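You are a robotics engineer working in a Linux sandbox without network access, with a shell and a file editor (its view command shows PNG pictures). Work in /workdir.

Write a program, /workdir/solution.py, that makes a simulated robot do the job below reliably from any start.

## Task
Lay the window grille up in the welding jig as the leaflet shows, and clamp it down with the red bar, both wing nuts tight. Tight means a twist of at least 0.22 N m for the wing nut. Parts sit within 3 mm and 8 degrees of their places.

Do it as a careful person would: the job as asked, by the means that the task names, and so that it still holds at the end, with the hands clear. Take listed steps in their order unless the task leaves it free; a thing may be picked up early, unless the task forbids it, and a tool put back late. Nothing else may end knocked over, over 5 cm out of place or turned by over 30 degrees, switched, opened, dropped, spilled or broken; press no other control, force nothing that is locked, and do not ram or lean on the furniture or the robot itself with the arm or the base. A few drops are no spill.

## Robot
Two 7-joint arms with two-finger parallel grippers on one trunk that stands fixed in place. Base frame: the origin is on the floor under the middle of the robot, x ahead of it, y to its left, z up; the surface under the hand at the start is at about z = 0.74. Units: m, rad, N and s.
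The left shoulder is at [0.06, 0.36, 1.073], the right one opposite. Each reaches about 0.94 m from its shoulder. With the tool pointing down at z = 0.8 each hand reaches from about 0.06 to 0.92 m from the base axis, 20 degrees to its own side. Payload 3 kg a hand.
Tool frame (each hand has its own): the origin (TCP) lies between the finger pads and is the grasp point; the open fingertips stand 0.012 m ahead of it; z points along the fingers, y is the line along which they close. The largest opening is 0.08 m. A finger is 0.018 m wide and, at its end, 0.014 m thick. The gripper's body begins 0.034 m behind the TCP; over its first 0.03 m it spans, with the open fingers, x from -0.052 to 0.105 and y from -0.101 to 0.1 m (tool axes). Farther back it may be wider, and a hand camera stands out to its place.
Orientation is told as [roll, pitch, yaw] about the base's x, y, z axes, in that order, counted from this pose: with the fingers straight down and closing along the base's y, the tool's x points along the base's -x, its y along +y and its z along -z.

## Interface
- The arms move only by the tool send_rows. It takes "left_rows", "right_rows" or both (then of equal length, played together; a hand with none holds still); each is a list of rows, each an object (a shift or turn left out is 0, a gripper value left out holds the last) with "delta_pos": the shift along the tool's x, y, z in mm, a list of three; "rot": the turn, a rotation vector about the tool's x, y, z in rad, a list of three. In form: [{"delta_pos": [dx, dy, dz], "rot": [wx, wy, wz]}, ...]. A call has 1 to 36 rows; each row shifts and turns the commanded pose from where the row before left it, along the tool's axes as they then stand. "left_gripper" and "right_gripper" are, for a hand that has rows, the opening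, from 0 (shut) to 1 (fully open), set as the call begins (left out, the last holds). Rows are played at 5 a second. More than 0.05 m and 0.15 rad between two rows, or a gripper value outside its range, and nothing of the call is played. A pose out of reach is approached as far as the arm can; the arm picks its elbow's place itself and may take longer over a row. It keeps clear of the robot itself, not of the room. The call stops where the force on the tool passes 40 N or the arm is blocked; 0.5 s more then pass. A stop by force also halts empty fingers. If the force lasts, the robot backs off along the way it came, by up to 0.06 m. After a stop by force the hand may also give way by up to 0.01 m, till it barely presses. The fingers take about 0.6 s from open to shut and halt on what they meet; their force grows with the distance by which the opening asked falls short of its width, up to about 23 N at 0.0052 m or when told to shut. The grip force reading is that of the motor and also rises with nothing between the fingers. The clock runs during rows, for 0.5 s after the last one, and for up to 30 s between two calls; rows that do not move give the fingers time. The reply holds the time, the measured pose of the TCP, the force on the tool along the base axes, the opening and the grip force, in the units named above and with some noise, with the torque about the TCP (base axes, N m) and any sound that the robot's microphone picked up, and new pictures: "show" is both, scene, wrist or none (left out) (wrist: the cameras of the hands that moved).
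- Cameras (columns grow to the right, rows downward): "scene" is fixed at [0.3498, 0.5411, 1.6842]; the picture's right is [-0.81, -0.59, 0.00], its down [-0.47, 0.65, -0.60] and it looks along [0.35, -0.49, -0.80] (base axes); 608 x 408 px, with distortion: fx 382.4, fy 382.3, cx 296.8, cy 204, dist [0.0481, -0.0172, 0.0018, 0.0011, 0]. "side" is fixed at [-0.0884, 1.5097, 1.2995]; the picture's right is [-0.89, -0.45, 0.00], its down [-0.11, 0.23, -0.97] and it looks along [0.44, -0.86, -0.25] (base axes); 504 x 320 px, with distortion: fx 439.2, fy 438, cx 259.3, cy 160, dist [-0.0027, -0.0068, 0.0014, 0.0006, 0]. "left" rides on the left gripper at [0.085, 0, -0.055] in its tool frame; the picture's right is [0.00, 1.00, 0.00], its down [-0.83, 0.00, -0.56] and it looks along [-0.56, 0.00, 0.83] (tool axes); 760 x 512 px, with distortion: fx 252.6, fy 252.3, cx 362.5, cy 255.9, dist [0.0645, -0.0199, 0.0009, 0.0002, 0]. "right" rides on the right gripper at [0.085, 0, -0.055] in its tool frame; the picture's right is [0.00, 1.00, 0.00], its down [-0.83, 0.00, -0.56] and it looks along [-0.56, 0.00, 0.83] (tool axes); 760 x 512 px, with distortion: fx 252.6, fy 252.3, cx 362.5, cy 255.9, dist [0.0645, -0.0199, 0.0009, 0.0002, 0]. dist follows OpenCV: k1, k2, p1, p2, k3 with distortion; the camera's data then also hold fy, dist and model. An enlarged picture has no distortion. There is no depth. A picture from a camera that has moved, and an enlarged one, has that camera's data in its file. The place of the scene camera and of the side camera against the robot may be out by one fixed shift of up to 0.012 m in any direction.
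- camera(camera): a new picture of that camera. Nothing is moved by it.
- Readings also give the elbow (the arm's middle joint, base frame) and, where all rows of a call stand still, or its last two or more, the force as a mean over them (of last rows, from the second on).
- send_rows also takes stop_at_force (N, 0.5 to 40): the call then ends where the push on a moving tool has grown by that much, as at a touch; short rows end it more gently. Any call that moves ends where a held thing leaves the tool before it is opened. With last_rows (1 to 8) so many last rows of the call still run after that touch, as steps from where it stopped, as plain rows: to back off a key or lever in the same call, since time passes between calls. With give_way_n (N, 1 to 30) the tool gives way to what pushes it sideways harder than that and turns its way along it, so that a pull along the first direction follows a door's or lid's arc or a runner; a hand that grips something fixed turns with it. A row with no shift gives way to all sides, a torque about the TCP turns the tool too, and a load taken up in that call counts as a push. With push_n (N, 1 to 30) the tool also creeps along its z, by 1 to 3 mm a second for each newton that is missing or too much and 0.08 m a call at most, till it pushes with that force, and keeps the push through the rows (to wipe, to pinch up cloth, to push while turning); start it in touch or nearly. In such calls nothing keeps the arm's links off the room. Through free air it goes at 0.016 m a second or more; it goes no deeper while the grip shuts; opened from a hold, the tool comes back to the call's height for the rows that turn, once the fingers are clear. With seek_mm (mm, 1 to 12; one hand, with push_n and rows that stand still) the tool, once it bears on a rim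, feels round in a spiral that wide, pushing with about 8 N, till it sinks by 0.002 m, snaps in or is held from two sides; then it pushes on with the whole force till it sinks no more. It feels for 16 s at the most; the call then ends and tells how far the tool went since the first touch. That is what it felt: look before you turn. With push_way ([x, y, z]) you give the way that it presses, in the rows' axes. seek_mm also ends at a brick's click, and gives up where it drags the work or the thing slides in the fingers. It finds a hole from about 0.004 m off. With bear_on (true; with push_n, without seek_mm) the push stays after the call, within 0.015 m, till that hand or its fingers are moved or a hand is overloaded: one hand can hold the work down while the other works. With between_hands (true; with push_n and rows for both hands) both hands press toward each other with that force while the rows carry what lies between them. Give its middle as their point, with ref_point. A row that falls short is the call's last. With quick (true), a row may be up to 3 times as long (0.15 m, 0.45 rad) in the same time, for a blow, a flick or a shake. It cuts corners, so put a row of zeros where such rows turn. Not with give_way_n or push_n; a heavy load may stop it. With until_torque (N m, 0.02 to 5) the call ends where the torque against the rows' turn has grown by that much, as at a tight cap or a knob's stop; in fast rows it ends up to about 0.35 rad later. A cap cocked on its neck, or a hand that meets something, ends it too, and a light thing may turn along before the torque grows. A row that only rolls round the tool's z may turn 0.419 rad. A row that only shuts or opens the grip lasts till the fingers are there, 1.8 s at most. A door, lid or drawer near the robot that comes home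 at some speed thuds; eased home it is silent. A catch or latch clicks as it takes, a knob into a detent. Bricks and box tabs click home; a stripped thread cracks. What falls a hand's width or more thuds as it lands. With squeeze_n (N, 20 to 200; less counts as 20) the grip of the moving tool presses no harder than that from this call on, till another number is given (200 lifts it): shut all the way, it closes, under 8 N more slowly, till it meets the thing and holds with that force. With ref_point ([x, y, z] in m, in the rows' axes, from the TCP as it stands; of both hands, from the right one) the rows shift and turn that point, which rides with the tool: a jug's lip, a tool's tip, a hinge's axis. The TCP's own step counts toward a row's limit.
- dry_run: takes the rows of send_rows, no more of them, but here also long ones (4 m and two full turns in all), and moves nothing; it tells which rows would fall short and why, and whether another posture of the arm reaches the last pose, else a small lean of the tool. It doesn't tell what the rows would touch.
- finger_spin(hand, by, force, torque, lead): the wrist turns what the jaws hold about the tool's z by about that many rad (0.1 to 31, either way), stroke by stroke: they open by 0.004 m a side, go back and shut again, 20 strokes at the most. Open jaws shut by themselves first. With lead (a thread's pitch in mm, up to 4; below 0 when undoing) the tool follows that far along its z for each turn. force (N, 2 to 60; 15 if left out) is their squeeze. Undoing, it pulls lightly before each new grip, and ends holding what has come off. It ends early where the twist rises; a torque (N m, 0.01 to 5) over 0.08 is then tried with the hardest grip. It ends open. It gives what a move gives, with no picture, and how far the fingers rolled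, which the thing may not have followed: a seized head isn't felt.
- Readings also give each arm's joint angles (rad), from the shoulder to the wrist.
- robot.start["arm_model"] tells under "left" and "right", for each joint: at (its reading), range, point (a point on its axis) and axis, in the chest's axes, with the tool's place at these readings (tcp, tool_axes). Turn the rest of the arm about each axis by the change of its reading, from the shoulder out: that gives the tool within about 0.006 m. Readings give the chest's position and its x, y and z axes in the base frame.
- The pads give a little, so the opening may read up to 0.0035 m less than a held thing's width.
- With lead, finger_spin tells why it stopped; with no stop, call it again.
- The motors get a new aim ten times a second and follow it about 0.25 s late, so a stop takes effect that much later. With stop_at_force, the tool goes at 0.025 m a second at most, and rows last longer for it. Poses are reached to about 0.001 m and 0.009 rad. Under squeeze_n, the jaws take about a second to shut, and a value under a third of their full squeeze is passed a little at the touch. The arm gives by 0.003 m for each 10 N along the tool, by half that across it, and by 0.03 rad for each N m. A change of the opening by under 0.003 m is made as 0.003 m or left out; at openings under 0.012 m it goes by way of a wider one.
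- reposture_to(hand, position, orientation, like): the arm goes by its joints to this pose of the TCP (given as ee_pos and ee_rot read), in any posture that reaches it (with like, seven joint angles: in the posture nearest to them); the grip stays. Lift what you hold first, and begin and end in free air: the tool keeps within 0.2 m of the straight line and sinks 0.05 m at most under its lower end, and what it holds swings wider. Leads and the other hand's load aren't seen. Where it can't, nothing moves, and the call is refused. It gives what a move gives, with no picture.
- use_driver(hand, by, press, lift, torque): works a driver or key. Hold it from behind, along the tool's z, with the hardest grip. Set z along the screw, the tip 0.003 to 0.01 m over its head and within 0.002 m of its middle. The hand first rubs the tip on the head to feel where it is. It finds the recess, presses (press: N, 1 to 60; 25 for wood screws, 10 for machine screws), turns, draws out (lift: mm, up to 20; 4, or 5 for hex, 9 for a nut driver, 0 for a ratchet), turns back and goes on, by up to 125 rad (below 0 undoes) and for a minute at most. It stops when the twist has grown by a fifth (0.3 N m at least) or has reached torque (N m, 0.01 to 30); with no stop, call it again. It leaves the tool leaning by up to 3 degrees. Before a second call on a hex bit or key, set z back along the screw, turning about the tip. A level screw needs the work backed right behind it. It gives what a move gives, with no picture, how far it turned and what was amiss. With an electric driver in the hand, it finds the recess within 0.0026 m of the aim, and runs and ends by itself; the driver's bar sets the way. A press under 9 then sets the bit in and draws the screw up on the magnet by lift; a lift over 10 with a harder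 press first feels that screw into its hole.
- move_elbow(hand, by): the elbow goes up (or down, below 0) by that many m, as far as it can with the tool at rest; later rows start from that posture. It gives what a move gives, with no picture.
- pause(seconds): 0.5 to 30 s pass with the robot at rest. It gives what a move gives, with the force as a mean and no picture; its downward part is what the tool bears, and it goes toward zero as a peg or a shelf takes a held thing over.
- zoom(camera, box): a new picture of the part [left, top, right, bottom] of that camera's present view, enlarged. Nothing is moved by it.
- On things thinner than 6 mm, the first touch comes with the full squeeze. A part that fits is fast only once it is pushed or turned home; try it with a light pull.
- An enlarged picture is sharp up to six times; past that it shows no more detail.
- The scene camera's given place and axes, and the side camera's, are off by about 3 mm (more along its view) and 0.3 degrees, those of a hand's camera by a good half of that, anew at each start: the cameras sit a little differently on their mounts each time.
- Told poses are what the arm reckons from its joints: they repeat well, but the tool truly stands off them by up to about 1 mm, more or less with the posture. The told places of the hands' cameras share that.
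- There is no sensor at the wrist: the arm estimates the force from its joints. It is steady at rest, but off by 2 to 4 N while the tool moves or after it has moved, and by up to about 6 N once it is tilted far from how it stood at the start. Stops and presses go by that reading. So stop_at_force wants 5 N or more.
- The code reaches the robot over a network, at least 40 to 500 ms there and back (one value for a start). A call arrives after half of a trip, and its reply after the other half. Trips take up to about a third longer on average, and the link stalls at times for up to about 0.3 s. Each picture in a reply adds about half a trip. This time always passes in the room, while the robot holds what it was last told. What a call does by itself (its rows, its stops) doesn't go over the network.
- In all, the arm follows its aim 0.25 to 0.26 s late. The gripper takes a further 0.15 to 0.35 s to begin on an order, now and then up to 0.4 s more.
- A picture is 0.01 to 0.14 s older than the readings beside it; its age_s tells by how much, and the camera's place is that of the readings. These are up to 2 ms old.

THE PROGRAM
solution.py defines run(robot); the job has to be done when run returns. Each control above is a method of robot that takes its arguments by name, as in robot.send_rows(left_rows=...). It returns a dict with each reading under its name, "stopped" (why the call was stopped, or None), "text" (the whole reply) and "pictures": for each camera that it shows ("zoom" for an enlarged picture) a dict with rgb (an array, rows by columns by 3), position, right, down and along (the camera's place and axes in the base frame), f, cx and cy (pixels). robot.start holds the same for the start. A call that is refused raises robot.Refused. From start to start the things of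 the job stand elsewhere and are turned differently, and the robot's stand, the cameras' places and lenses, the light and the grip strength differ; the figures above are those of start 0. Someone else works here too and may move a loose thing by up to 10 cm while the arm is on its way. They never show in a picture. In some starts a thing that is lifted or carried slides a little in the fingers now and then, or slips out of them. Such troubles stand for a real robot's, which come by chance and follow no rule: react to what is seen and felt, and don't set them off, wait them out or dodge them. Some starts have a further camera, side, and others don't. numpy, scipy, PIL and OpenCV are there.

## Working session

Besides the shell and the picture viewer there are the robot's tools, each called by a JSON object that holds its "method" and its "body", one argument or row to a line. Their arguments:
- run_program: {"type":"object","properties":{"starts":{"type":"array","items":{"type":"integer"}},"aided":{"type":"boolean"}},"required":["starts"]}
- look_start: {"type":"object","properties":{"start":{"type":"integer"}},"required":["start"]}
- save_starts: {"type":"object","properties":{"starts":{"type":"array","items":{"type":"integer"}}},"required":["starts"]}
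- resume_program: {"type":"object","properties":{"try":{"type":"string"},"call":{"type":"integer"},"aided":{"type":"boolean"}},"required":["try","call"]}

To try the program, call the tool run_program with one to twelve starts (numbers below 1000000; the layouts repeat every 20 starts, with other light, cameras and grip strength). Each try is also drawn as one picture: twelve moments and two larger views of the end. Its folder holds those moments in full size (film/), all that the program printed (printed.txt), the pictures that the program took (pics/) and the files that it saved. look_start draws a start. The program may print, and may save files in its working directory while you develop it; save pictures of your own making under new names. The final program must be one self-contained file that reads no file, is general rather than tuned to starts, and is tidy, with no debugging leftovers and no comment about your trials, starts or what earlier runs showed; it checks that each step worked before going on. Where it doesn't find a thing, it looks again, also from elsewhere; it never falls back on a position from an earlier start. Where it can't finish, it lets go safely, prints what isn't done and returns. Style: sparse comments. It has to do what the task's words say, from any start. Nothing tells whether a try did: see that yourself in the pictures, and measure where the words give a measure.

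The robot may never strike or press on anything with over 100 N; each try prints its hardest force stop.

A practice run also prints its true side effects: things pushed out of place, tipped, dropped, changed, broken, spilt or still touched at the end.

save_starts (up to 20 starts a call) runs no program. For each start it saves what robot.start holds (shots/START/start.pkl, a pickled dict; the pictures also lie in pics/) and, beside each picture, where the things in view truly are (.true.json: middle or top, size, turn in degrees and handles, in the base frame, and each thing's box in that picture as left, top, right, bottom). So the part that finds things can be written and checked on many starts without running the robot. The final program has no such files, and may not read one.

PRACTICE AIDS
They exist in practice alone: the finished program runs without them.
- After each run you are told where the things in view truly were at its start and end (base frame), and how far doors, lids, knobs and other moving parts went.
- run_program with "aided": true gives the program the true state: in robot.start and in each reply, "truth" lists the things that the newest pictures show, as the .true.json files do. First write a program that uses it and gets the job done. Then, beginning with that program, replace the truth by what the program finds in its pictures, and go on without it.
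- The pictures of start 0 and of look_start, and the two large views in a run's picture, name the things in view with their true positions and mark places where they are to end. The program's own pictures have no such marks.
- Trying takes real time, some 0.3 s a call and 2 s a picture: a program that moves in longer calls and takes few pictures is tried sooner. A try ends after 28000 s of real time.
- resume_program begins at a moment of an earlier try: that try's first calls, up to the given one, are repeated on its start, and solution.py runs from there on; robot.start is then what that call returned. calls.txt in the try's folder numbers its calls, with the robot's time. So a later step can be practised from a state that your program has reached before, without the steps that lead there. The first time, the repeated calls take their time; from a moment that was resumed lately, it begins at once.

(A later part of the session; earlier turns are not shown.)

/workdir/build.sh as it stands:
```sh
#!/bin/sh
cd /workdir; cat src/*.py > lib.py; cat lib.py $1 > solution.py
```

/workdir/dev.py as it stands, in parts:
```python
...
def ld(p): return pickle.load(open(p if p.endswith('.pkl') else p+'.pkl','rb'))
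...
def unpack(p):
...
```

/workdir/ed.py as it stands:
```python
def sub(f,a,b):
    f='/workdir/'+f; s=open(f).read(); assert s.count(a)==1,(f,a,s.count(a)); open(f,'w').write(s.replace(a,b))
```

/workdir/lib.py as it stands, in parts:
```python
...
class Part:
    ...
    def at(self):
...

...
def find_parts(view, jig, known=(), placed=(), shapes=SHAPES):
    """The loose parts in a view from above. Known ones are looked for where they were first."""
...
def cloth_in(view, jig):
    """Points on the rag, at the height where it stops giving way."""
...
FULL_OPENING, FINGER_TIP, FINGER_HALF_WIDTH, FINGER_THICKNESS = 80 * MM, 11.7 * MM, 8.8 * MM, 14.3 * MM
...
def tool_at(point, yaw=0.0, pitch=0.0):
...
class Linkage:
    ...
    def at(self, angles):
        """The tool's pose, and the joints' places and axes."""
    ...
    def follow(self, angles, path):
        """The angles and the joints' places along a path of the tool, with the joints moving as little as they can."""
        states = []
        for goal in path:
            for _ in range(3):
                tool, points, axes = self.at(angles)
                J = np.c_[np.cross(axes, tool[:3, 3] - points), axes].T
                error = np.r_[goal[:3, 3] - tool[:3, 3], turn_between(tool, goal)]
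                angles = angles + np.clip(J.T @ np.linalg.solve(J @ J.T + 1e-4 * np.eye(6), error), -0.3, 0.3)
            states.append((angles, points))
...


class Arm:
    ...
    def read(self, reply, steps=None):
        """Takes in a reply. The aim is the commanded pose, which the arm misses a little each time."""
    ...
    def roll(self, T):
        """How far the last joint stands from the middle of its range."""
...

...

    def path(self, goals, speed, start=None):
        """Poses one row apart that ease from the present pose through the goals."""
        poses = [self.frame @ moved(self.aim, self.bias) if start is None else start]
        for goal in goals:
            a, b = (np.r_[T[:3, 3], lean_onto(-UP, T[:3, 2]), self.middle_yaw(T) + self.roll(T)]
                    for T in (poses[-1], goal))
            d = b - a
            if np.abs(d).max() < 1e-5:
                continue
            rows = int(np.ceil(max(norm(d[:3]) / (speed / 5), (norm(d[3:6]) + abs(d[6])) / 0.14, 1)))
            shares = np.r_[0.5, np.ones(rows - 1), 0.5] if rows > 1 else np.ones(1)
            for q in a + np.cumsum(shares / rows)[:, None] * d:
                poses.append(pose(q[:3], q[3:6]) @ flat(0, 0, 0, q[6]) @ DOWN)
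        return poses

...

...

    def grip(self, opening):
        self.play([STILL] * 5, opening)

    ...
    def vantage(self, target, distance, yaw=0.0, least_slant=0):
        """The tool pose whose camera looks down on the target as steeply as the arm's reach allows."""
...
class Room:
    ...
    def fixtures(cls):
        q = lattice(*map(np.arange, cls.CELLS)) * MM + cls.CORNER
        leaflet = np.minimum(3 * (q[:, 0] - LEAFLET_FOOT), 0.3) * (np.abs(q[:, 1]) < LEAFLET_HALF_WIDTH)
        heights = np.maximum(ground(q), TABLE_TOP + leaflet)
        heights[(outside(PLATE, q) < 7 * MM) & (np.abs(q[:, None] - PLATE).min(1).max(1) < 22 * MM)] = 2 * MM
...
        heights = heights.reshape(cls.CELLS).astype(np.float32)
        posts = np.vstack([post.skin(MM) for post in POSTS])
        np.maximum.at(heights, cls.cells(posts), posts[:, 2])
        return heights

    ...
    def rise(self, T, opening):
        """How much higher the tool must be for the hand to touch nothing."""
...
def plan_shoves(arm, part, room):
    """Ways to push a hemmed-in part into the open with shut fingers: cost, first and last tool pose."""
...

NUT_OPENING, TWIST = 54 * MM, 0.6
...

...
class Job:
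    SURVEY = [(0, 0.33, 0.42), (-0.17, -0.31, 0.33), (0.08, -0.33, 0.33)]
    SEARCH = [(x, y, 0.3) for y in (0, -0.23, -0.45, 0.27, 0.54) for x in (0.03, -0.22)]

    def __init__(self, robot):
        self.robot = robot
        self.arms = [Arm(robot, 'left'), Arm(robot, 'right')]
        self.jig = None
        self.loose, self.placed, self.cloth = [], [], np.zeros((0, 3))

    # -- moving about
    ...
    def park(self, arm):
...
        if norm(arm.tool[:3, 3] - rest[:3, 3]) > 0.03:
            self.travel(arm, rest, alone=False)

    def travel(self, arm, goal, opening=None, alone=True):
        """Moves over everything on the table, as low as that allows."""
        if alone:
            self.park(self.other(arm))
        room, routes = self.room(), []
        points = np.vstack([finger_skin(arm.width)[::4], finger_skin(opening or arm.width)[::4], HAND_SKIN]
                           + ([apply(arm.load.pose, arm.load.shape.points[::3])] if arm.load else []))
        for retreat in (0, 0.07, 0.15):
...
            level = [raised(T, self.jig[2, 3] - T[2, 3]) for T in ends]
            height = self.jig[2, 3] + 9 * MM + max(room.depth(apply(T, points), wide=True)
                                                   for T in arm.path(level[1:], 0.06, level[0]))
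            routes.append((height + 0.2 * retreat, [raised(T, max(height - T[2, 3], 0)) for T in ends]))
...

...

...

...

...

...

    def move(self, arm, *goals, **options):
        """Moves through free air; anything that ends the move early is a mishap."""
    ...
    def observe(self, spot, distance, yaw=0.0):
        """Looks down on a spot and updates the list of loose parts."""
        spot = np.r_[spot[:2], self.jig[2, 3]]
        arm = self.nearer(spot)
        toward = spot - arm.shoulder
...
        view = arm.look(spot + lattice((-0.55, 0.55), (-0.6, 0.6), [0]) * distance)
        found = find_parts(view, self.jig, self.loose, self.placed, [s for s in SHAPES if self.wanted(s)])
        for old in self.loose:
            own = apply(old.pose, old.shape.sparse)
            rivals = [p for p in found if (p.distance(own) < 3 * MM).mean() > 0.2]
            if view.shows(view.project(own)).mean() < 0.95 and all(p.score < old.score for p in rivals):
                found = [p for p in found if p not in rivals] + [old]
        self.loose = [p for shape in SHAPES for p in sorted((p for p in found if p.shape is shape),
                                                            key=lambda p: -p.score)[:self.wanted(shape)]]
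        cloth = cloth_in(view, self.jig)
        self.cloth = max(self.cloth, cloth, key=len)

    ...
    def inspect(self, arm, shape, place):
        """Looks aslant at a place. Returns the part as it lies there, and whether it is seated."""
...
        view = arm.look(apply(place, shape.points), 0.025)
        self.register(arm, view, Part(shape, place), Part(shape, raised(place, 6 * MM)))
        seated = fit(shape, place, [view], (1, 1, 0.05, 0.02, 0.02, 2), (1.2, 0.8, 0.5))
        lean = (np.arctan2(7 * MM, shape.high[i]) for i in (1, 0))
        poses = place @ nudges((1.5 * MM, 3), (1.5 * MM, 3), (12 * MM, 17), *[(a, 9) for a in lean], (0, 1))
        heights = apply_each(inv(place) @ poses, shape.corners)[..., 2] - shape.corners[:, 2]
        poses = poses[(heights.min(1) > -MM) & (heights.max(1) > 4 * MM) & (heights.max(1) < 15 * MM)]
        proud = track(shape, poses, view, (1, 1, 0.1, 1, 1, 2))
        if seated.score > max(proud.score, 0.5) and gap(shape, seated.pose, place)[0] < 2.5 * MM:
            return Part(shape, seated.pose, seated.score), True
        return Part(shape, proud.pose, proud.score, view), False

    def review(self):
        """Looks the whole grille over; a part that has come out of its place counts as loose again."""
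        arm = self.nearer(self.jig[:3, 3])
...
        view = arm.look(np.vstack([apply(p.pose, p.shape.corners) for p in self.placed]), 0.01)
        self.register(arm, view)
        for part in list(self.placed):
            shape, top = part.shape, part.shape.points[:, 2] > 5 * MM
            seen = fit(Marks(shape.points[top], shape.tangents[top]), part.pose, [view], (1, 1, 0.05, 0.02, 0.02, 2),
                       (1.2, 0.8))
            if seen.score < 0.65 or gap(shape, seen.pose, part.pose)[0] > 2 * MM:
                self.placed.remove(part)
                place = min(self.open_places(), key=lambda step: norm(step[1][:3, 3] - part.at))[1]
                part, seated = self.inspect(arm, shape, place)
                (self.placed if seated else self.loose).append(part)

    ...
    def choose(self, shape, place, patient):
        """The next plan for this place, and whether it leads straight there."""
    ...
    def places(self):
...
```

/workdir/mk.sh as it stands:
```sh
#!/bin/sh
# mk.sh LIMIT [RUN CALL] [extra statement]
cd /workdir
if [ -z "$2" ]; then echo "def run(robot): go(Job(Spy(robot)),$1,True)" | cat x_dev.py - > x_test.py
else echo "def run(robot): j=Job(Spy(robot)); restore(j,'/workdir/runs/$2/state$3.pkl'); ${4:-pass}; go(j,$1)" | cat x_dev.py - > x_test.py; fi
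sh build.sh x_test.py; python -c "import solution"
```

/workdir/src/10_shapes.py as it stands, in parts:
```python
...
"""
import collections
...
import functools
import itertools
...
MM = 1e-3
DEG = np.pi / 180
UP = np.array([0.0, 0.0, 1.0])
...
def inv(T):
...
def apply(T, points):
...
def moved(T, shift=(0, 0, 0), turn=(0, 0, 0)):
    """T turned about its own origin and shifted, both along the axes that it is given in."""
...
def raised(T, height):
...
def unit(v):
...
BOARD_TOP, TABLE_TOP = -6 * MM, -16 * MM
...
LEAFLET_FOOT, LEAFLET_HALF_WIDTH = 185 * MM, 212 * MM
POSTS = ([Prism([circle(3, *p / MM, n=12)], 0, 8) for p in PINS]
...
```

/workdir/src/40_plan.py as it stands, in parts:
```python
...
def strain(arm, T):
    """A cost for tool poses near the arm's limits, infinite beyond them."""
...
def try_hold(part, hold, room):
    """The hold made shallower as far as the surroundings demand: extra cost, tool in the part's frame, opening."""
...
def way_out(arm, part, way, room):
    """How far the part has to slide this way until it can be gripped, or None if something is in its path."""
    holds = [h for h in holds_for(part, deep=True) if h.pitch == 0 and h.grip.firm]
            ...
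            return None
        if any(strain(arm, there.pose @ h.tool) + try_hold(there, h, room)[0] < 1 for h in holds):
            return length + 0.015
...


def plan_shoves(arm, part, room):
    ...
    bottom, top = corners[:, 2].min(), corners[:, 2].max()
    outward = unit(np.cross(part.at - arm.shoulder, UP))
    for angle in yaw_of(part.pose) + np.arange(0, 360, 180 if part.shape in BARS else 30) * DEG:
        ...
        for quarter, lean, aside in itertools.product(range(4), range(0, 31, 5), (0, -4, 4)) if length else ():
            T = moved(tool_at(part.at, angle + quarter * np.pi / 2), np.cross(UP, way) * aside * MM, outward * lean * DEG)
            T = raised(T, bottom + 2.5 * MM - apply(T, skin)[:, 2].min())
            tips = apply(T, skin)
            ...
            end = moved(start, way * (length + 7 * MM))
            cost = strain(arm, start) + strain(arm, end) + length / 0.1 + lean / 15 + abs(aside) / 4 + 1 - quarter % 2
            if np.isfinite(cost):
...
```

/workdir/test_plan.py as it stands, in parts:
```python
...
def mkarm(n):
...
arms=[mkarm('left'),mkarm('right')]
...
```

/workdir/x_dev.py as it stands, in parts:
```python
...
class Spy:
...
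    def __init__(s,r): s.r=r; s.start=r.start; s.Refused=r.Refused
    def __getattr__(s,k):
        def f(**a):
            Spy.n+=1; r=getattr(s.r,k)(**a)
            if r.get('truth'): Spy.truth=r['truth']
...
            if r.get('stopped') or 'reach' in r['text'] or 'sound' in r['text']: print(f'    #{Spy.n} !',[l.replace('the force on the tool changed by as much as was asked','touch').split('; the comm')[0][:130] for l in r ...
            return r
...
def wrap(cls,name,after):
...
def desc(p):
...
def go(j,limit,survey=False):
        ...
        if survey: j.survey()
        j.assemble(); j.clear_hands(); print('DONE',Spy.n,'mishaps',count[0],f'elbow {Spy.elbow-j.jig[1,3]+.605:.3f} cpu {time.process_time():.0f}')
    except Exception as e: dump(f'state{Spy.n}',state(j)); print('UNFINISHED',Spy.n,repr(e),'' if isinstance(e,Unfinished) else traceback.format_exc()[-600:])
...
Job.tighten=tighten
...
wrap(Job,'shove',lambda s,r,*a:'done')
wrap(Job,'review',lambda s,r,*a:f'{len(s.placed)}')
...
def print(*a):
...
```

```bash
cd /workdir; export OMP_NUM_THREADS=1 OPENBLAS_NUM_THREADS=1
cat > e1.py <<'EOF'
from ed import sub
sub('src/10_shapes.py','''LEAFLET_FOOT, LEAFLET_HALF_WIDTH =''','''SIDE_WALL, BACK_WALL = -0.585, 0.37
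LEAFLET_FOOT, LEAFLET_HALF_WIDTH =''')
sub('src/40_plan.py','''        heights = heights.reshape(cls.CELLS)''','''        heights[(q[:, 0] > BACK_WALL) | (q[:, 1] < SIDE_WALL)] = 0.6
        heights = heights.reshape(cls.CELLS)''')
sub('src/30_arm.py','''        return map(np.array, zip(*states))''','''        return [np.array(column) for column in zip(*states)]''')
sub('src/30_arm.py','''    def path(self, goals, speed, start=None):''','''    def postures(self, T):
        """Joint angles that reach this pose, with the elbow more or less to either side."""
        d = T[:3, 3] - self.shoulder
        first, last = -self.side * np.arctan2(d[1], d[0]), self.linkage.limits[6].mean() + self.side * self.roll(T)
        return [self.linkage.follow(np.array([first + swing, 0.5, -swing, 1.9, 0, 0.7, last]), [T] * 4)[0][-1]
                for swing in np.linspace(-0.6, 1.2, 7)]

    def path(self, goals, speed, start=None):''')
sub('src/30_arm.py','''    def grip(self, opening):''','''    def reposture(self, angles):
        with contextlib.suppress(self.robot.Refused):
            self.read(self.robot.reposture_to(hand=self.name, position=self.reply[self.name + '_ee_pos'],
                                              orientation=self.reply[self.name + '_ee_rot'], like=angles.tolist()))

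    def grip(self, opening):''')
sub('src/10_shapes.py','''import collections
''','''import collections
import contextlib
''')
sub('src/50_job.py','''        rest = tool_at((0.42, 0.5 * arm.side, self.jig[2, 3] + 0.27))''','''        rest = tool_at((0.48, self.jig[1, 3] + 0.44 * arm.side, self.jig[2, 3] + 0.2))''')
sub('src/50_job.py','''            ends = [arm.tool] + [moved(T, (-retreat, 0, 0)) for T in (arm.tool, goal)
                                 if retreat and T[0, 3] > self.jig[0, 3] - 0.05] + [goal]
''','''            ends = [arm.tool] + [moved(T, retreat * self.inward(T)) for T in (arm.tool, goal)] + [goal]
''')
sub('src/50_job.py','''        route = min(routes, key=lambda r: r[0])[1]
        self.move(arm, *route, goal, speed=0.12 if arm.load else 0.22, opening=opening)
''','''        route = min(routes, key=lambda r: r[0])[1] + [goal]
        self.mind_elbow(arm, route)
        self.move(arm, *route, speed=0.12 if arm.load else 0.22, opening=opening)

    def inward(self, T):
        """The way from the leaflet and the walls into the open."""
        x, y, _ = apply(inv(self.jig), T[:3, 3])
        return self.jig[:3, :3] @ [-float(x > -0.05), 0.7 * float(y < SIDE_WALL + 0.2), 0]

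    def mind_elbow(self, arm, route):
        """Changes posture first if on this route the elbow would near the wall or the joints would wind up."""
        lifted = raised(route[0], 0.04)
        path = arm.path(route, 0.2, lifted)

        def cost(start):
            angles, joints = arm.linkage.follow(start, path)
            spare = apply(inv(self.jig), joints[:, 3])[:, 1].min() - SIDE_WALL - ELBOW_RADIUS
            return max(-spare, 0) / (5 * MM) + np.abs(angles[:, 2]).max() ** 2 + 0.3 * np.abs(start - arm.angles).max()

        best = min(arm.postures(lifted), key=cost)
        if cost(best) < cost(arm.angles) - 0.5:
            self.move(arm, lifted, speed=0.12)
            arm.reposture(best)
            route[0] = lifted

    def stand_at(self, arm, T):
        """Brings the open hand to a pose for looking, or as near to it as there is room."""
        room = self.room()
        poses = [moved(T, self.inward(T) * back) for back in np.arange(0, 0.25, 0.01)]
        self.travel(arm, next((U for U in poses if room.rise(U, FULL_OPENING) < 0), poses[-1]), FULL_OPENING)
''')
sub('src/50_job.py','''NUT_OPENING, TWIST = 54 * MM, 0.6''','''NUT_OPENING, TWIST = 54 * MM, 0.6
ELBOW_RADIUS = 0.115''')
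sub('src/50_job.py','''self.travel(arm, arm.vantage(spot, distance, yaw + np.arctan2(toward[1], toward[0])), FULL_OPENING)''','''self.stand_at(arm, arm.vantage(spot, distance, yaw + np.arctan2(toward[1], toward[0])))''')
sub('src/50_job.py','''self.travel(arm, arm.vantage(place[:3, 3], 0.24, -arm.side * 45 * DEG, 34), FULL_OPENING)''','''self.stand_at(arm, arm.vantage(place[:3, 3], 0.24, -arm.side * 45 * DEG, 34))''')
sub('src/50_job.py','''self.travel(arm, arm.vantage(self.jig[:3, 3], 0.3, -arm.side * 45 * DEG, 30), FULL_OPENING)''','''self.stand_at(arm, arm.vantage(self.jig[:3, 3], 0.3, -arm.side * 45 * DEG, 30))''')
sub('src/50_job.py','''for y in (0, -0.27, -0.54, 0.27, 0.54)''','''for y in (0, -0.23, -0.45, 0.27, 0.54)''')
sub('x_dev.py','''            if r.get('truth'): Spy.truth=r['truth']
''','''            if r.get('truth'): Spy.truth=r['truth']
            if 'right_elbow' in r:
                Spy.elbow=min(Spy.elbow,r['right_elbow'][1]); h='left' if 'left_rows' in a or a.get('hand')=='left' else 'right'
                builtins.print(Spy.n,k,h[0],r['time'],*[r[h+x] for x in ('_ee_pos','_ee_rot','_force','_torque','_width','_joint angles','_elbow')],r.get('stopped'),file=open('full.txt','a'))
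''')
sub('x_dev.py','n=0; truth=[]','n=0; truth=[]; elbow=0')
sub('x_dev.py',"'mishaps',count[0])","'mishaps',count[0],f'elbow {Spy.elbow-j.jig[1,3]+.605:.3f} cpu {time.process_time():.0f}')")
sub('x_dev.py',"wrap(Job,'shove'","wrap(Arm,'reposture',lambda s,r,q:f'{s.angles}')\nwrap(Job,'shove'")
EOF
python e1.py; sh mk.sh 9
cat > t7.py <<'EOF'
from dev import *
from lib import *
from test_plan import mkarm,desc
np.set_printoptions(precision=3,suppress=True,linewidth=200)
for s in (42,47,49,53):
    d=ld(f'runs/006_start{s}/data'); j=Job.__new__(Job); j.arms=[mkarm('left'),mkarm('right')]; j.jig=d['G']; j.placed=[]; v=unpack(d['l1'])
    P=find_parts(v,j.jig); j.cloth=cloth_in(v,j.jig); part=max(P,key=lambda p:p.at[1]); j.loose=[p for p in P if p is part or p.shape is not part.shape]
    place=[pl for sh,pl in j.places() if sh is part.shape][-1]
    t0=time.time(); r=j.choose(part.shape,place,True); print(s,part.shape.name,part.at,r[1],desc(r[0]),time.time()-t0)
    t0=time.time(); S=list(plan_shoves(j.arms[0],part,j.room([part])))
    if S: c,a,b=min(S,key=lambda x:x[0]); print('  ',len(S),c,a[:3,3],b[:3,3],a[:3,2],a[:3,0],time.time()-t0)
EOF
python t7.py
```

```text
Traceback (most recent call last):
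  File "/workdir/t7.py", line 7, in <module>
    P=find_parts(v,j.jig); j.cloth=cloth_in(v,j.jig); part=max(P,key=lambda p:p.at[1]); j.loose=[p for p in P if p is part or p.shape is not part.shape]
  File "/workdir/lib.py", line 780, in find_parts
    colours = colour_maps(view, jig)
  File "/workdir/lib.py", line 524, in colour_maps
    scale = view.scale(view.on_level(view.size / 2, jig[2, 3]))
                                                    ~~~^^^^^^
IndexError: too many indices for array: array is 1-dimensional, but 2 were indexed
```

```bash
cd /workdir; export OMP_NUM_THREADS=1 OPENBLAS_NUM_THREADS=1; sed -i "s/j.jig=d\['G'\]/j.jig=flat(*d['G'])/" t7.py; python t7.py; cat test_detect.py
```

```text
42 long rail [0.675 0.426 0.746] False none 0.9149391651153564
   76 0.8075076869481776 [0.544 0.422 0.754] [0.631 0.424 0.754] [ 0.  0. -1.] [-0.029  1.     0.   ] 0.2637655735015869
47 clamp bar [0.646 0.424 0.744] False none 0.29441308975219727
   49 0.6570972479630308 [0.81  0.427 0.754] [0.738 0.426 0.754] [ 0.  0. -1.] [-0.015  1.     0.   ] 0.3168666362762451
49 plain bar [0.799 0.42  0.746] False none 0.3669147491455078
   6 6.0813887621100475 [0.899 0.423 0.758] [0.722 0.425 0.758] [ 0.258  0.021 -0.966] [-0.966  0.012 -0.258] 0.371936559677124
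53 long rail [0.719 0.425 0.746] False none 0.3897073268890381
   54 0.8071415367720025 [0.588 0.421 0.754] [0.675 0.424 0.754] [ 0.  0. -1.] [-0.03  1.    0.  ] 0.30583977699279785
from dev import *
from lib import *
import glob,sys
from multiprocessing import Pool
cv2.setNumThreads(1)
np.set_printoptions(precision=1,suppress=True,linewidth=200)
def one(f):
    d=ld(f); G=d['G']; t0=time.time(); s=f[14:16]; hit=set(); ims=[]
    for h,ks in (('l',['l1']),('r',['r1','r2'])):
        v=View(d[h+'0']); v.hidden=d[h+'0']['hidden']; j=fit_jig(v,*plate_in([v],.756,MM)); jig=j.pose
        for k in ks:
            v=View(d[k]); v.hidden=d[k]['hidden']
            for p in find_parts(v,jig):
                c=[(norm(p.at-jig[:3,3]-t['centre']+G),i) for i,t in enumerate(d['T']) if p.shape.name in t['name']]
                if p.shape is NUT: s+=f' nut{p.score:.2f}/t{tilt_of(p.pose)/DEG:.0f}'+str((apply(inv(jig),p.at)*1000).round().astype(int)); continue
                e,i=min(c); dt=abs(tilt_of(p.pose)/DEG-d['T'][i]['tilt'])
                if e<.004: hit.add(i)
                if e>.004 or dt>4 or p.score<.75: s+=f' [{k} {p.shape.name} s{p.score:.2f} e{e*1000:.1f} dt{dt:.0f}]'
    return s+' MISSED '+str([t['name'] for i,t in enumerate(d['T']) if i not in hit])+f' {time.time()-t0:.0f}s'
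for r in Pool(2).imap(one,sorted(glob.glob('runs/006_*/data.pkl'))): print(r,flush=True)
```

```bash
cd /workdir; export OMP_NUM_THREADS=1 OPENBLAS_NUM_THREADS=1
cat > e1.py <<'EOF'
from ed import sub
sub('src/40_plan.py','''        if any(strain(arm, there.pose @ h.tool) + try_hold(there, h, room)[0] < 1 for h in holds):''','''        if any(strain(arm, there.pose @ h.tool) < 1 and try_hold(there, h, room)[0] < 0.25 for h in holds):''')
sub('src/40_plan.py','''    outward = unit(np.cross(part.at - arm.shoulder, UP))''','''    outward = unit((part.at - arm.shoulder) * [1, 1, 0])''')
sub('src/40_plan.py','''            T = moved(tool_at(part.at, angle + quarter * np.pi / 2), np.cross(UP, way) * aside * MM, outward * lean * DEG)''','''            T = moved(tool_at(part.at, angle + quarter * np.pi / 2), np.cross(UP, way) * aside * MM,
                      np.cross(outward, UP) * lean * DEG)''')
sub('src/40_plan.py','''            cost = strain(arm, start) + strain(arm, end) + length / 0.1 + lean / 15 + abs(aside) / 4 + 1 - quarter % 2''','''            cost = strain(arm, start) + strain(arm, end) + length / 0.1 + way @ outward
            cost += lean / 15 + abs(aside) / 4 - quarter % 2''')
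EOF
python e1.py; sh mk.sh 9; python t7.py
```

```text
42 long rail [0.675 0.426 0.746] False none 0.9086849689483643
   22 -0.4041097173702003 [0.806 0.429 0.756] [0.704 0.426 0.756] [ 0.  0. -1.] [-0.029  1.     0.   ] 0.33583760261535645
47 clamp bar [0.646 0.424 0.744] False none 0.2950778007507324
49 plain bar [0.799 0.42  0.746] False none 0.3647277355194092
   6 4.085428675669392 [0.899 0.423 0.758] [0.722 0.425 0.758] [ 0.258  0.021 -0.966] [-0.966  0.012 -0.258] 0.24400639533996582
53 long rail [0.719 0.425 0.746] False none 0.3859553337097168
   24 -0.2576846247570945 [0.85  0.429 0.755] [0.703 0.425 0.755] [ 0.087  0.009 -0.996] [-0.03   1.     0.006] 0.30037426948547363
```

{"method": "run_program", "body": {
  "starts": [44,46,47,49],
  "aided": true
}}

```text
start 44: the program ran to its end; ended at 636 s after 289 calls; force stops 0; side effects: grille spear0 is still touched; picture: runs/025_start44/film.png
truly, at the start (base frame, m): long rail middle [0.675, 0.401, 0.756], turned -90.0 degrees; long rail middle [0.675, 0.437, 0.756], turned -90.0 degrees; plain bar middle [0.735, 0.325, 0.756], turned -90.0 degrees; plain bar middle [0.647, 0.364, 0.756], turned 89.0 degrees; twisted bar middle [0.675, 0.257, 0.756], turned -90.0 degrees; twisted bar middle [0.675, 0.293, 0.756], turned -90.0 degrees; iron scroll middle [0.773, -0.135, 0.756], turned -90.0 degrees; iron scroll middle [0.811, -0.223, 0.756], turned 57.0 degrees; iron scroll middle [0.819, -0.363, 0.754], turned -65.0 degrees; iron scroll middle [0.666, -0.121, 0.756], turned 93.0 degrees; iron ring middle [0.673, -0.221, 0.756], turned -90.0 degrees; iron ring middle [0.664, -0.336, 0.756], turned -51.0 degrees; brass diamond middle [0.461, -0.049, 0.746], turned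 -118.0 degrees; brass spear tip middle [0.504, -0.224, 0.752], turned 61.0 degrees; brass spear tip middle [0.596, -0.231, 0.756], turned 98.0 degrees; clamp bar middle [0.675, 0.477, 0.754], turned -90.0 degrees
truly, at the end (base frame, m): long rail middle [0.748, 0.075, 0.762], turned -180.0 degrees; long rail middle [0.566, 0.075, 0.762], turned -180.0 degrees; plain bar middle [0.657, 0.179, 0.762], turned -90.0 degrees; plain bar middle [0.656, -0.029, 0.762], turned 90.0 degrees; twisted bar middle [0.658, 0.11, 0.762], turned -90.0 degrees; twisted bar middle [0.657, 0.04, 0.762], turned -90.0 degrees; iron scroll middle [0.615, 0.144, 0.762], turned -90.0 degrees; iron scroll middle [0.7, 0.006, 0.762], turned 90.0 degrees; iron scroll middle [0.699, 0.144, 0.762], turned -90.0 degrees; iron scroll middle [0.615, 0.006, 0.762], turned 90.0 degrees; iron ring middle [0.713, 0.074, 0.762], turned -75.0 degrees; iron ring middle [0.6, 0.074, 0.762], turned -30.0 degrees; brass diamond middle [0.657, 0.076, 0.762], turned -90.0 degrees; brass spear tip middle [0.502, -0.226, 0.774], turned 60.0 degrees; brass spear tip middle [0.596, -0.231, 0.756], turned 98.0 degrees; clamp bar middle [0.675, 0.477, 0.754], turned -90.0 degrees
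UNFINISHED 289 Unfinished('the left arm was stopped on its way')

start 46: the program ran to its end; ended at 805 s after 298 calls; force stops 0; side effects: none; picture: runs/025_start46/film.png
truly, at the start (base frame, m): long rail middle [0.775, 0.351, 0.756], turned -90.0 degrees; long rail middle [0.775, 0.387, 0.756], turned -90.0 degrees; plain bar middle [0.775, 0.279, 0.756], turned -90.0 degrees; plain bar middle [0.775, 0.315, 0.756], turned -90.0 degrees; twisted bar middle [0.775, 0.207, 0.756], turned -90.0 degrees; twisted bar middle [0.775, 0.243, 0.756], turned -90.0 degrees; iron scroll middle [0.873, -0.185, 0.756], turned -90.0 degrees; iron scroll middle [0.901, -0.273, 0.756], turned 66.0 degrees; iron scroll middle [0.87, -0.415, 0.754], turned 174.0 degrees; iron scroll middle [0.744, -0.182, 0.756], turned 180.0 degrees; iron ring middle [0.773, -0.271, 0.756], turned -90.0 degrees; iron ring middle [0.74, -0.415, 0.753], turned 167.0 degrees; brass diamond middle [0.547, -0.401, 0.746], turned 30.0 degrees; brass spear tip middle [0.479, -0.284, 0.746], turned -57.0 degrees; brass spear tip middle [0.603, -0.261, 0.751], turned -8.0 degrees; clamp bar middle [0.775, 0.427, 0.754], turned -90.0 degrees
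truly, at the end (base frame, m): long rail middle [0.848, 0.025, 0.762], turned -180.0 degrees; long rail middle [0.666, 0.026, 0.762], turned -180.0 degrees; plain bar middle [0.757, 0.129, 0.762], turned -90.0 degrees; plain bar middle [0.758, -0.079, 0.762], turned 90.0 degrees; twisted bar middle [0.757, -0.01, 0.762], turned -90.0 degrees; twisted bar middle [0.757, 0.06, 0.762], turned -90.0 degrees; iron scroll middle [0.714, -0.044, 0.762], turned 90.0 degrees; iron scroll middle [0.798, 0.095, 0.762], turned -90.0 degrees; iron scroll middle [0.714, 0.094, 0.762], turned -90.0 degrees; iron scroll middle [0.799, -0.044, 0.762], turned 90.0 degrees; iron ring middle [0.811, 0.025, 0.762], turned -89.0 degrees; iron ring middle [0.812, 0.025, 0.774], turned -135.0 degrees; brass diamond middle [0.547, -0.401, 0.746], turned 30.0 degrees; brass spear tip middle [0.479, -0.284, 0.746], turned -57.0 degrees; brass spear tip middle [0.603, -0.261, 0.751], turned -8.0 degrees; clamp bar middle [0.775, 0.427, 0.754], turned -90.0 degrees
UNFINISHED 298 Unfinished('the ring does not sit in its place')

start 47: the program ran to its end; ended at 504 s after 237 calls; force stops 1, the hardest at 40 N; side effects: none; picture: runs/025_start47/film.png
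truly, at the start (base frame, m): long rail middle [0.725, 0.301, 0.756], turned -90.0 degrees; long rail middle [0.725, 0.337, 0.756], turned -90.0 degrees; plain bar middle [0.725, 0.229, 0.756], turned -90.0 degrees; plain bar middle [0.725, 0.265, 0.756], turned -90.0 degrees; twisted bar middle [0.725, 0.157, 0.756], turned -90.0 degrees; twisted bar middle [0.725, 0.193, 0.756], turned -90.0 degrees; iron scroll middle [0.823, -0.235, 0.756], turned -90.0 degrees; iron scroll middle [0.894, -0.343, 0.754], turned -65.0 degrees; iron scroll middle [0.891, -0.466, 0.753], turned -4.0 degrees; iron scroll middle [0.709, -0.235, 0.756], turned -90.0 degrees; iron ring middle [0.723, -0.321, 0.756], turned -90.0 degrees; iron ring middle [0.723, -0.407, 0.756], turned -90.0 degrees; brass diamond middle [0.609, -0.235, 0.756], turned -90.0 degrees; brass spear tip middle [0.447, -0.254, 0.746], turned 111.0 degrees; brass spear tip middle [0.601, -0.406, 0.756], turned -24.0 degrees; clamp bar middle [0.646, 0.423, 0.744], turned 91.0 degrees
truly, at the end (base frame, m): long rail middle [0.798, -0.024, 0.762], turned 180.0 degrees; long rail middle [0.616, -0.024, 0.762], turned -180.0 degrees; plain bar middle [0.706, 0.079, 0.762], turned -90.0 degrees; plain bar middle [0.707, -0.128, 0.762], turned -90.0 degrees; twisted bar middle [0.707, 0.01, 0.762], turned -90.0 degrees; twisted bar middle [0.707, -0.059, 0.762], turned -90.0 degrees; iron scroll middle [0.665, -0.094, 0.762], turned 90.0 degrees; iron scroll middle [0.749, 0.044, 0.762], turned -90.0 degrees; iron scroll middle [0.489, -0.004, 0.746], turned -57.0 degrees; iron scroll middle [0.749, -0.094, 0.762], turned 90.0 degrees; iron ring middle [0.723, -0.321, 0.756], turned -90.0 degrees; iron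 ring middle [0.723, -0.407, 0.756], turned -90.0 degrees; brass diamond middle [0.609, -0.235, 0.756], turned -90.0 degrees; brass spear tip middle [0.447, -0.254, 0.746], turned 111.0 degrees; brass spear tip middle [0.601, -0.406, 0.756], turned -24.0 degrees; clamp bar middle [0.646, 0.423, 0.744], turned 91.0 degrees
UNFINISHED 237 Unfinished('the right arm was stopped on its way')

start 49: the program ran to its end; ended at 356 s after 154 calls; force stops 0; side effects: none; picture: runs/025_start49/film.png
truly, at the start (base frame, m): long rail middle [0.746, 0.294, 0.756], turned 95.0 degrees; long rail middle [0.775, 0.337, 0.756], turned -90.0 degrees; plain bar middle [0.775, 0.229, 0.756], turned -90.0 degrees; plain bar middle [0.8, 0.419, 0.746], turned -90.0 degrees; twisted bar middle [0.775, 0.157, 0.756], turned -90.0 degrees; twisted bar middle [0.775, 0.193, 0.756], turned -90.0 degrees; iron scroll middle [0.873, -0.235, 0.756], turned -90.0 degrees; iron scroll middle [0.912, -0.342, 0.756], turned 128.0 degrees; iron scroll middle [0.907, -0.462, 0.754], turned 4.0 degrees; iron scroll middle [0.759, -0.235, 0.756], turned -90.0 degrees; iron ring middle [0.773, -0.321, 0.756], turned -90.0 degrees; iron ring middle [0.806, -0.444, 0.756], turned 15.0 degrees; brass diamond middle [0.551, -0.151, 0.746], turned -112.0 degrees; brass spear tip middle [0.606, -0.376, 0.751], turned -16.0 degrees; brass spear tip middle [0.569, -0.238, 0.746], turned 114.0 degrees; clamp bar middle [0.775, 0.377, 0.754], turned -90.0 degrees
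truly, at the end (base frame, m): long rail middle [0.54, 0.038, 0.746], turned 10.0 degrees; long rail middle [0.848, -0.01, 0.766], turned 180.0 degrees; plain bar middle [0.775, 0.229, 0.756], turned -90.0 degrees; plain bar middle [0.8, 0.419, 0.746], turned -90.0 degrees; twisted bar middle [0.775, 0.157, 0.756], turned -90.0 degrees; twisted bar middle [0.775, 0.193, 0.756], turned -90.0 degrees; iron scroll middle [0.873, -0.235, 0.756], turned -90.0 degrees; iron scroll middle [0.912, -0.342, 0.756], turned 128.0 degrees; iron scroll middle [0.907, -0.462, 0.754], turned 4.0 degrees; iron scroll middle [0.759, -0.235, 0.756], turned -90.0 degrees; iron ring middle [0.773, -0.321, 0.756], turned -90.0 degrees; iron ring middle [0.806, -0.444, 0.756], turned 15.0 degrees; brass diamond middle [0.551, -0.151, 0.746], turned -112.0 degrees; brass spear tip middle [0.606, -0.376, 0.751], turned -16.0 degrees; brass spear tip middle [0.569, -0.238, 0.746], turned 114.0 degrees; clamp bar middle [0.775, 0.377, 0.754], turned -90.0 degrees
UNFINISHED 154 Unfinished('a long rail would not go into its place')
```

```bash
cd /workdir; grep -v "touch\]\|touch'\]\| grip " runs/025_start44/log.txt | cut -c1-170 | awk 'NR<8 || /ring|diamond/ {f=1} NR==8{f=0} f' | tail -62; grep -c . runs/025_start44/log.txt; grep -B3 "trying" runs/025_start44/log.txt | head -40 | cut -c1-170
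```

```text
  #12 observe cl88 lo98 lo96 pl90 pl87 tw94 tw88
  #15 observe cl88 lo98 lo96 pl90 pl87 tw94 tw88 ri68 ri65 di78 sp89/t17 sp87 wi70/t123 wi65
  #17 observe cl88 lo98 lo96 pl90 pl87 tw94 tw88 sc88 sc88 sc84 sc83/t14 ri86 ri80 di78 sp89 sp89/t17 wi70/t123 wi65
#17 == 0 long rail cpu19
  #17 choose True l c1.3 at[672.8 401.6 754.4] t0 g-18/90/12 o24 tcp8 p10 roll0 sl50
  #20 again 0.92 [-0.2 -1.1  0. ][-0.  -0.  -0.1] true [0.675, 0.401, 0.756] y-90.0 t0
  #26 track 0.96 [ 0.1  0.  -0.6][1.2 0.1 0.2]
#219 == 10 ring cpu42
  #219 choose True r c1.3 at[ 671.8 -221.1  754.1] t0 g0/140/56 o68 tcp12 p0 roll0 sl17
  #221 again 0.98 [0.1 0.6 0. ][ 0.  -0.   4.2] true [0.673, -0.221, 0.756] y-90.0 t0
  #227 track 0.90 [0.1 1.  0. ][1.2 0.1 0. ]
  #229 track 0.89 [-0.  -0.5  0.4][-0.4  0.   0. ]
  #233 lower True [ 0.1 -0.4  0.2][-0.2  0.1 -0.2] F[-0.3  0.  -0.7] w55.2 partz 12.8
  #237 track 0.67 [-0.4 -1.3 -4.5][10.   4.2  0.3]
  #237 inspect True 0.92 [-0. -1. -0.][ 0. -0. -0.] true [0.713, 0.074, 0.762] y-75.0 t0
#237 == 11 ring cpu45
  #237 choose True r c1.3 at[ 663.2 -336.1  754.2] t0 g0/140/56 o68 tcp12 p0 roll0 sl107
  #239 again 0.96 [-0.4  0.7  0. ][ 0.  -0.   2.9] true [0.664, -0.336, 0.756] y-51.0 t0
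  #245 track 0.88 [0.2 0.6 0. ][ 1.1  0.1 -0.1]
  #247 track 0.91 [-0.1 -0.5  0.3][-0.3 -0.1 -0. ]
  #251 lower True [-0.1  0.   0.7][-0.  -0.2 -0.1] F[ 1.6 -1.2  1.3] w54.2 partz 13.4
  #255 track 0.65 [-1.6 -1.9 -4.5][ 7.   9.3 -0. ]
  #255 inspect True 0.85 [ 0.1 -0.4 -0. ][ 0. -0.  0.] true [0.601, 0.075, 0.762] y-28.0 t0
#255 == 12 diamond cpu47
  #255 choose True l c1.3 at[460.4 -49.  744.5] t0 g0/135/39 o51 tcp12 p-0 roll0 sl139
  #258 again 0.98 [-0.2 -0.6  0.1][-0.  -0.  -0.1] true [0.461, -0.049, 0.746] y-118.0 t0
  #264 track 0.96 [-0.6  0.7  0.5][-0.2 -0.2  0.3]
  #266 track 0.97 [ 0. -0. -0.][ 0.  -0.1 -0.1]
  #270 lower True [-0.2  0.1  0.6][ 0.1 -0.   0. ] F[ 1.  -1.7  1.9] w38.2 partz 13.0
  #274 track 0.79 [-1.5  1.7 -4.5][ 8.  10.1 -1.2]
  #274 inspect True 0.93 [0.1 0.5 0. ][-0. -0. -0.] true [0.657, 0.076, 0.762] y-90.0 t0
#274 == 13 spear tip cpu49
  #274 choose True l c0.9 at[ 502.3 -223.4  751.4] t17 g0/90/24 o36 tcp7 p0 roll0 sl19
  #276 again 0.99 [ 0.5 -0.9 -0.6][ 0.4 -4.   0.1] true [0.503, -0.224, 0.752] y61.0 t21
the spear tip needs another grip; trying again
  #276 choose True l c0.9 at[ 502.7 -224.4  750.8] t21 g0/90/24 o36 tcp9 p-5 roll0 sl35
  #278 again 0.99 [ 0.2 -0.   0.1][ 0.1 -0.1  0.1] true [0.503, -0.224, 0.752] y61.0 t21
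    #283 ! ['left hand out of reach, approached as far as the arm can: row 2 (row 2: the arm would meet the other arm; short by 0.019 m and 0.0']
the left arm was stopped on its way; trying again
    #284 ! ['left hand out of reach, approached as far as the arm can: row 1 (row 1: the arm would meet the other arm; short by 0.005 m and 0.0']
the left arm was stopped on its way; trying again
    #285 ! ['left hand out of reach, approached as far as the arm can: row 1 (row 1: the arm would meet the other arm; short by 0.005 m and 0.0']
the left arm was stopped on its way; trying again
    #286 ! ['left hand out of reach, approached as far as the arm can: row 1 (row 1: the arm would meet the other arm; short by 0.005 m and 0.0']
the left arm was stopped on its way; trying again
    #287 ! ['left hand out of reach, approached as far as the arm can: row 1 (row 1: the arm would meet the other arm; short by 0.005 m and 0.0']
the left arm was stopped on its way; trying again
    #288 ! ['left hand out of reach, approached as far as the arm can: row 1 (row 1: the arm would meet the other arm; short by 0.005 m and 0.0']
the left arm was stopped on its way; trying again
    #289 ! ['left hand out of reach, approached as far as the arm can: row 1 (row 1: the arm would meet the other arm; short by 0.005 m and 0.0']
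UNFINISHED 289 Unfinished('the left arm was stopped on its way') 
168
  #155 again 0.89 [-1.3 -0.5  1. ][-0.   0.7 -0.3] true [0.819, -0.363, 0.754] y-66.0 t14
  #158 grip 50.6
    #161 ! ['right hand out of reach, approached as far as the arm can: row 2 (row 2: the arm is stretched; short by 0.025 m and 0.017 rad)']
the right arm was stopped on its way; trying again
--
  #199 lower True [-0.8 -0.2 -0. ][-0.   0.   0.1] F[ 0.5 -1.3 -0.3] w50.6 partz 12.4
  #203 track 0.80 [-1.4 -1.3 -6. ][ 6.7 -7.5 -0.2]
  #203 inspect False 0.80 [-1.4 -1.3  1.5][-0.3 -0.4 -0.2] true [0.614, 0.143, 0.762] y-90.0 t0
the scroll does not sit in its place; trying again
--
#274 == 13 spear tip cpu49
  #274 choose True l c0.9 at[ 502.3 -223.4  751.4] t17 g0/90/24 o36 tcp7 p0 roll0 sl19
  #276 again 0.99 [ 0.5 -0.9 -0.6][ 0.4 -4.   0.1] true [0.503, -0.224, 0.752] y61.0 t21
the spear tip needs another grip; trying again
--
  #278 again 0.99 [ 0.2 -0.   0.1][ 0.1 -0.1  0.1] true [0.503, -0.224, 0.752] y61.0 t21
  #281 grip 23.1
    #283 ! ['left hand out of reach, approached as far as the arm can: row 2 (row 2: the arm would meet the other arm; short by 0.019 m and 0.0']
the left arm was stopped on its way; trying again
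    #284 ! ['left hand out of reach, approached as far as the arm can: row 1 (row 1: the arm would meet the other arm; short by 0.005 m and 0.0']
the left arm was stopped on its way; trying again
    #285 ! ['left hand out of reach, approached as far as the arm can: row 1 (row 1: the arm would meet the other arm; short by 0.005 m and 0.0']
the left arm was stopped on its way; trying again
    #286 ! ['left hand out of reach, approached as far as the arm can: row 1 (row 1: the arm would meet the other arm; short by 0.005 m and 0.0']
the left arm was stopped on its way; trying again
    #287 ! ['left hand out of reach, approached as far as the arm can: row 1 (row 1: the arm would meet the other arm; short by 0.005 m and 0.0']
the left arm was stopped on its way; trying again
    #288 ! ['left hand out of reach, approached as far as the arm can: row 1 (row 1: the arm would meet the other arm; short by 0.005 m and 0.0']
the left arm was stopped on its way; trying again
```

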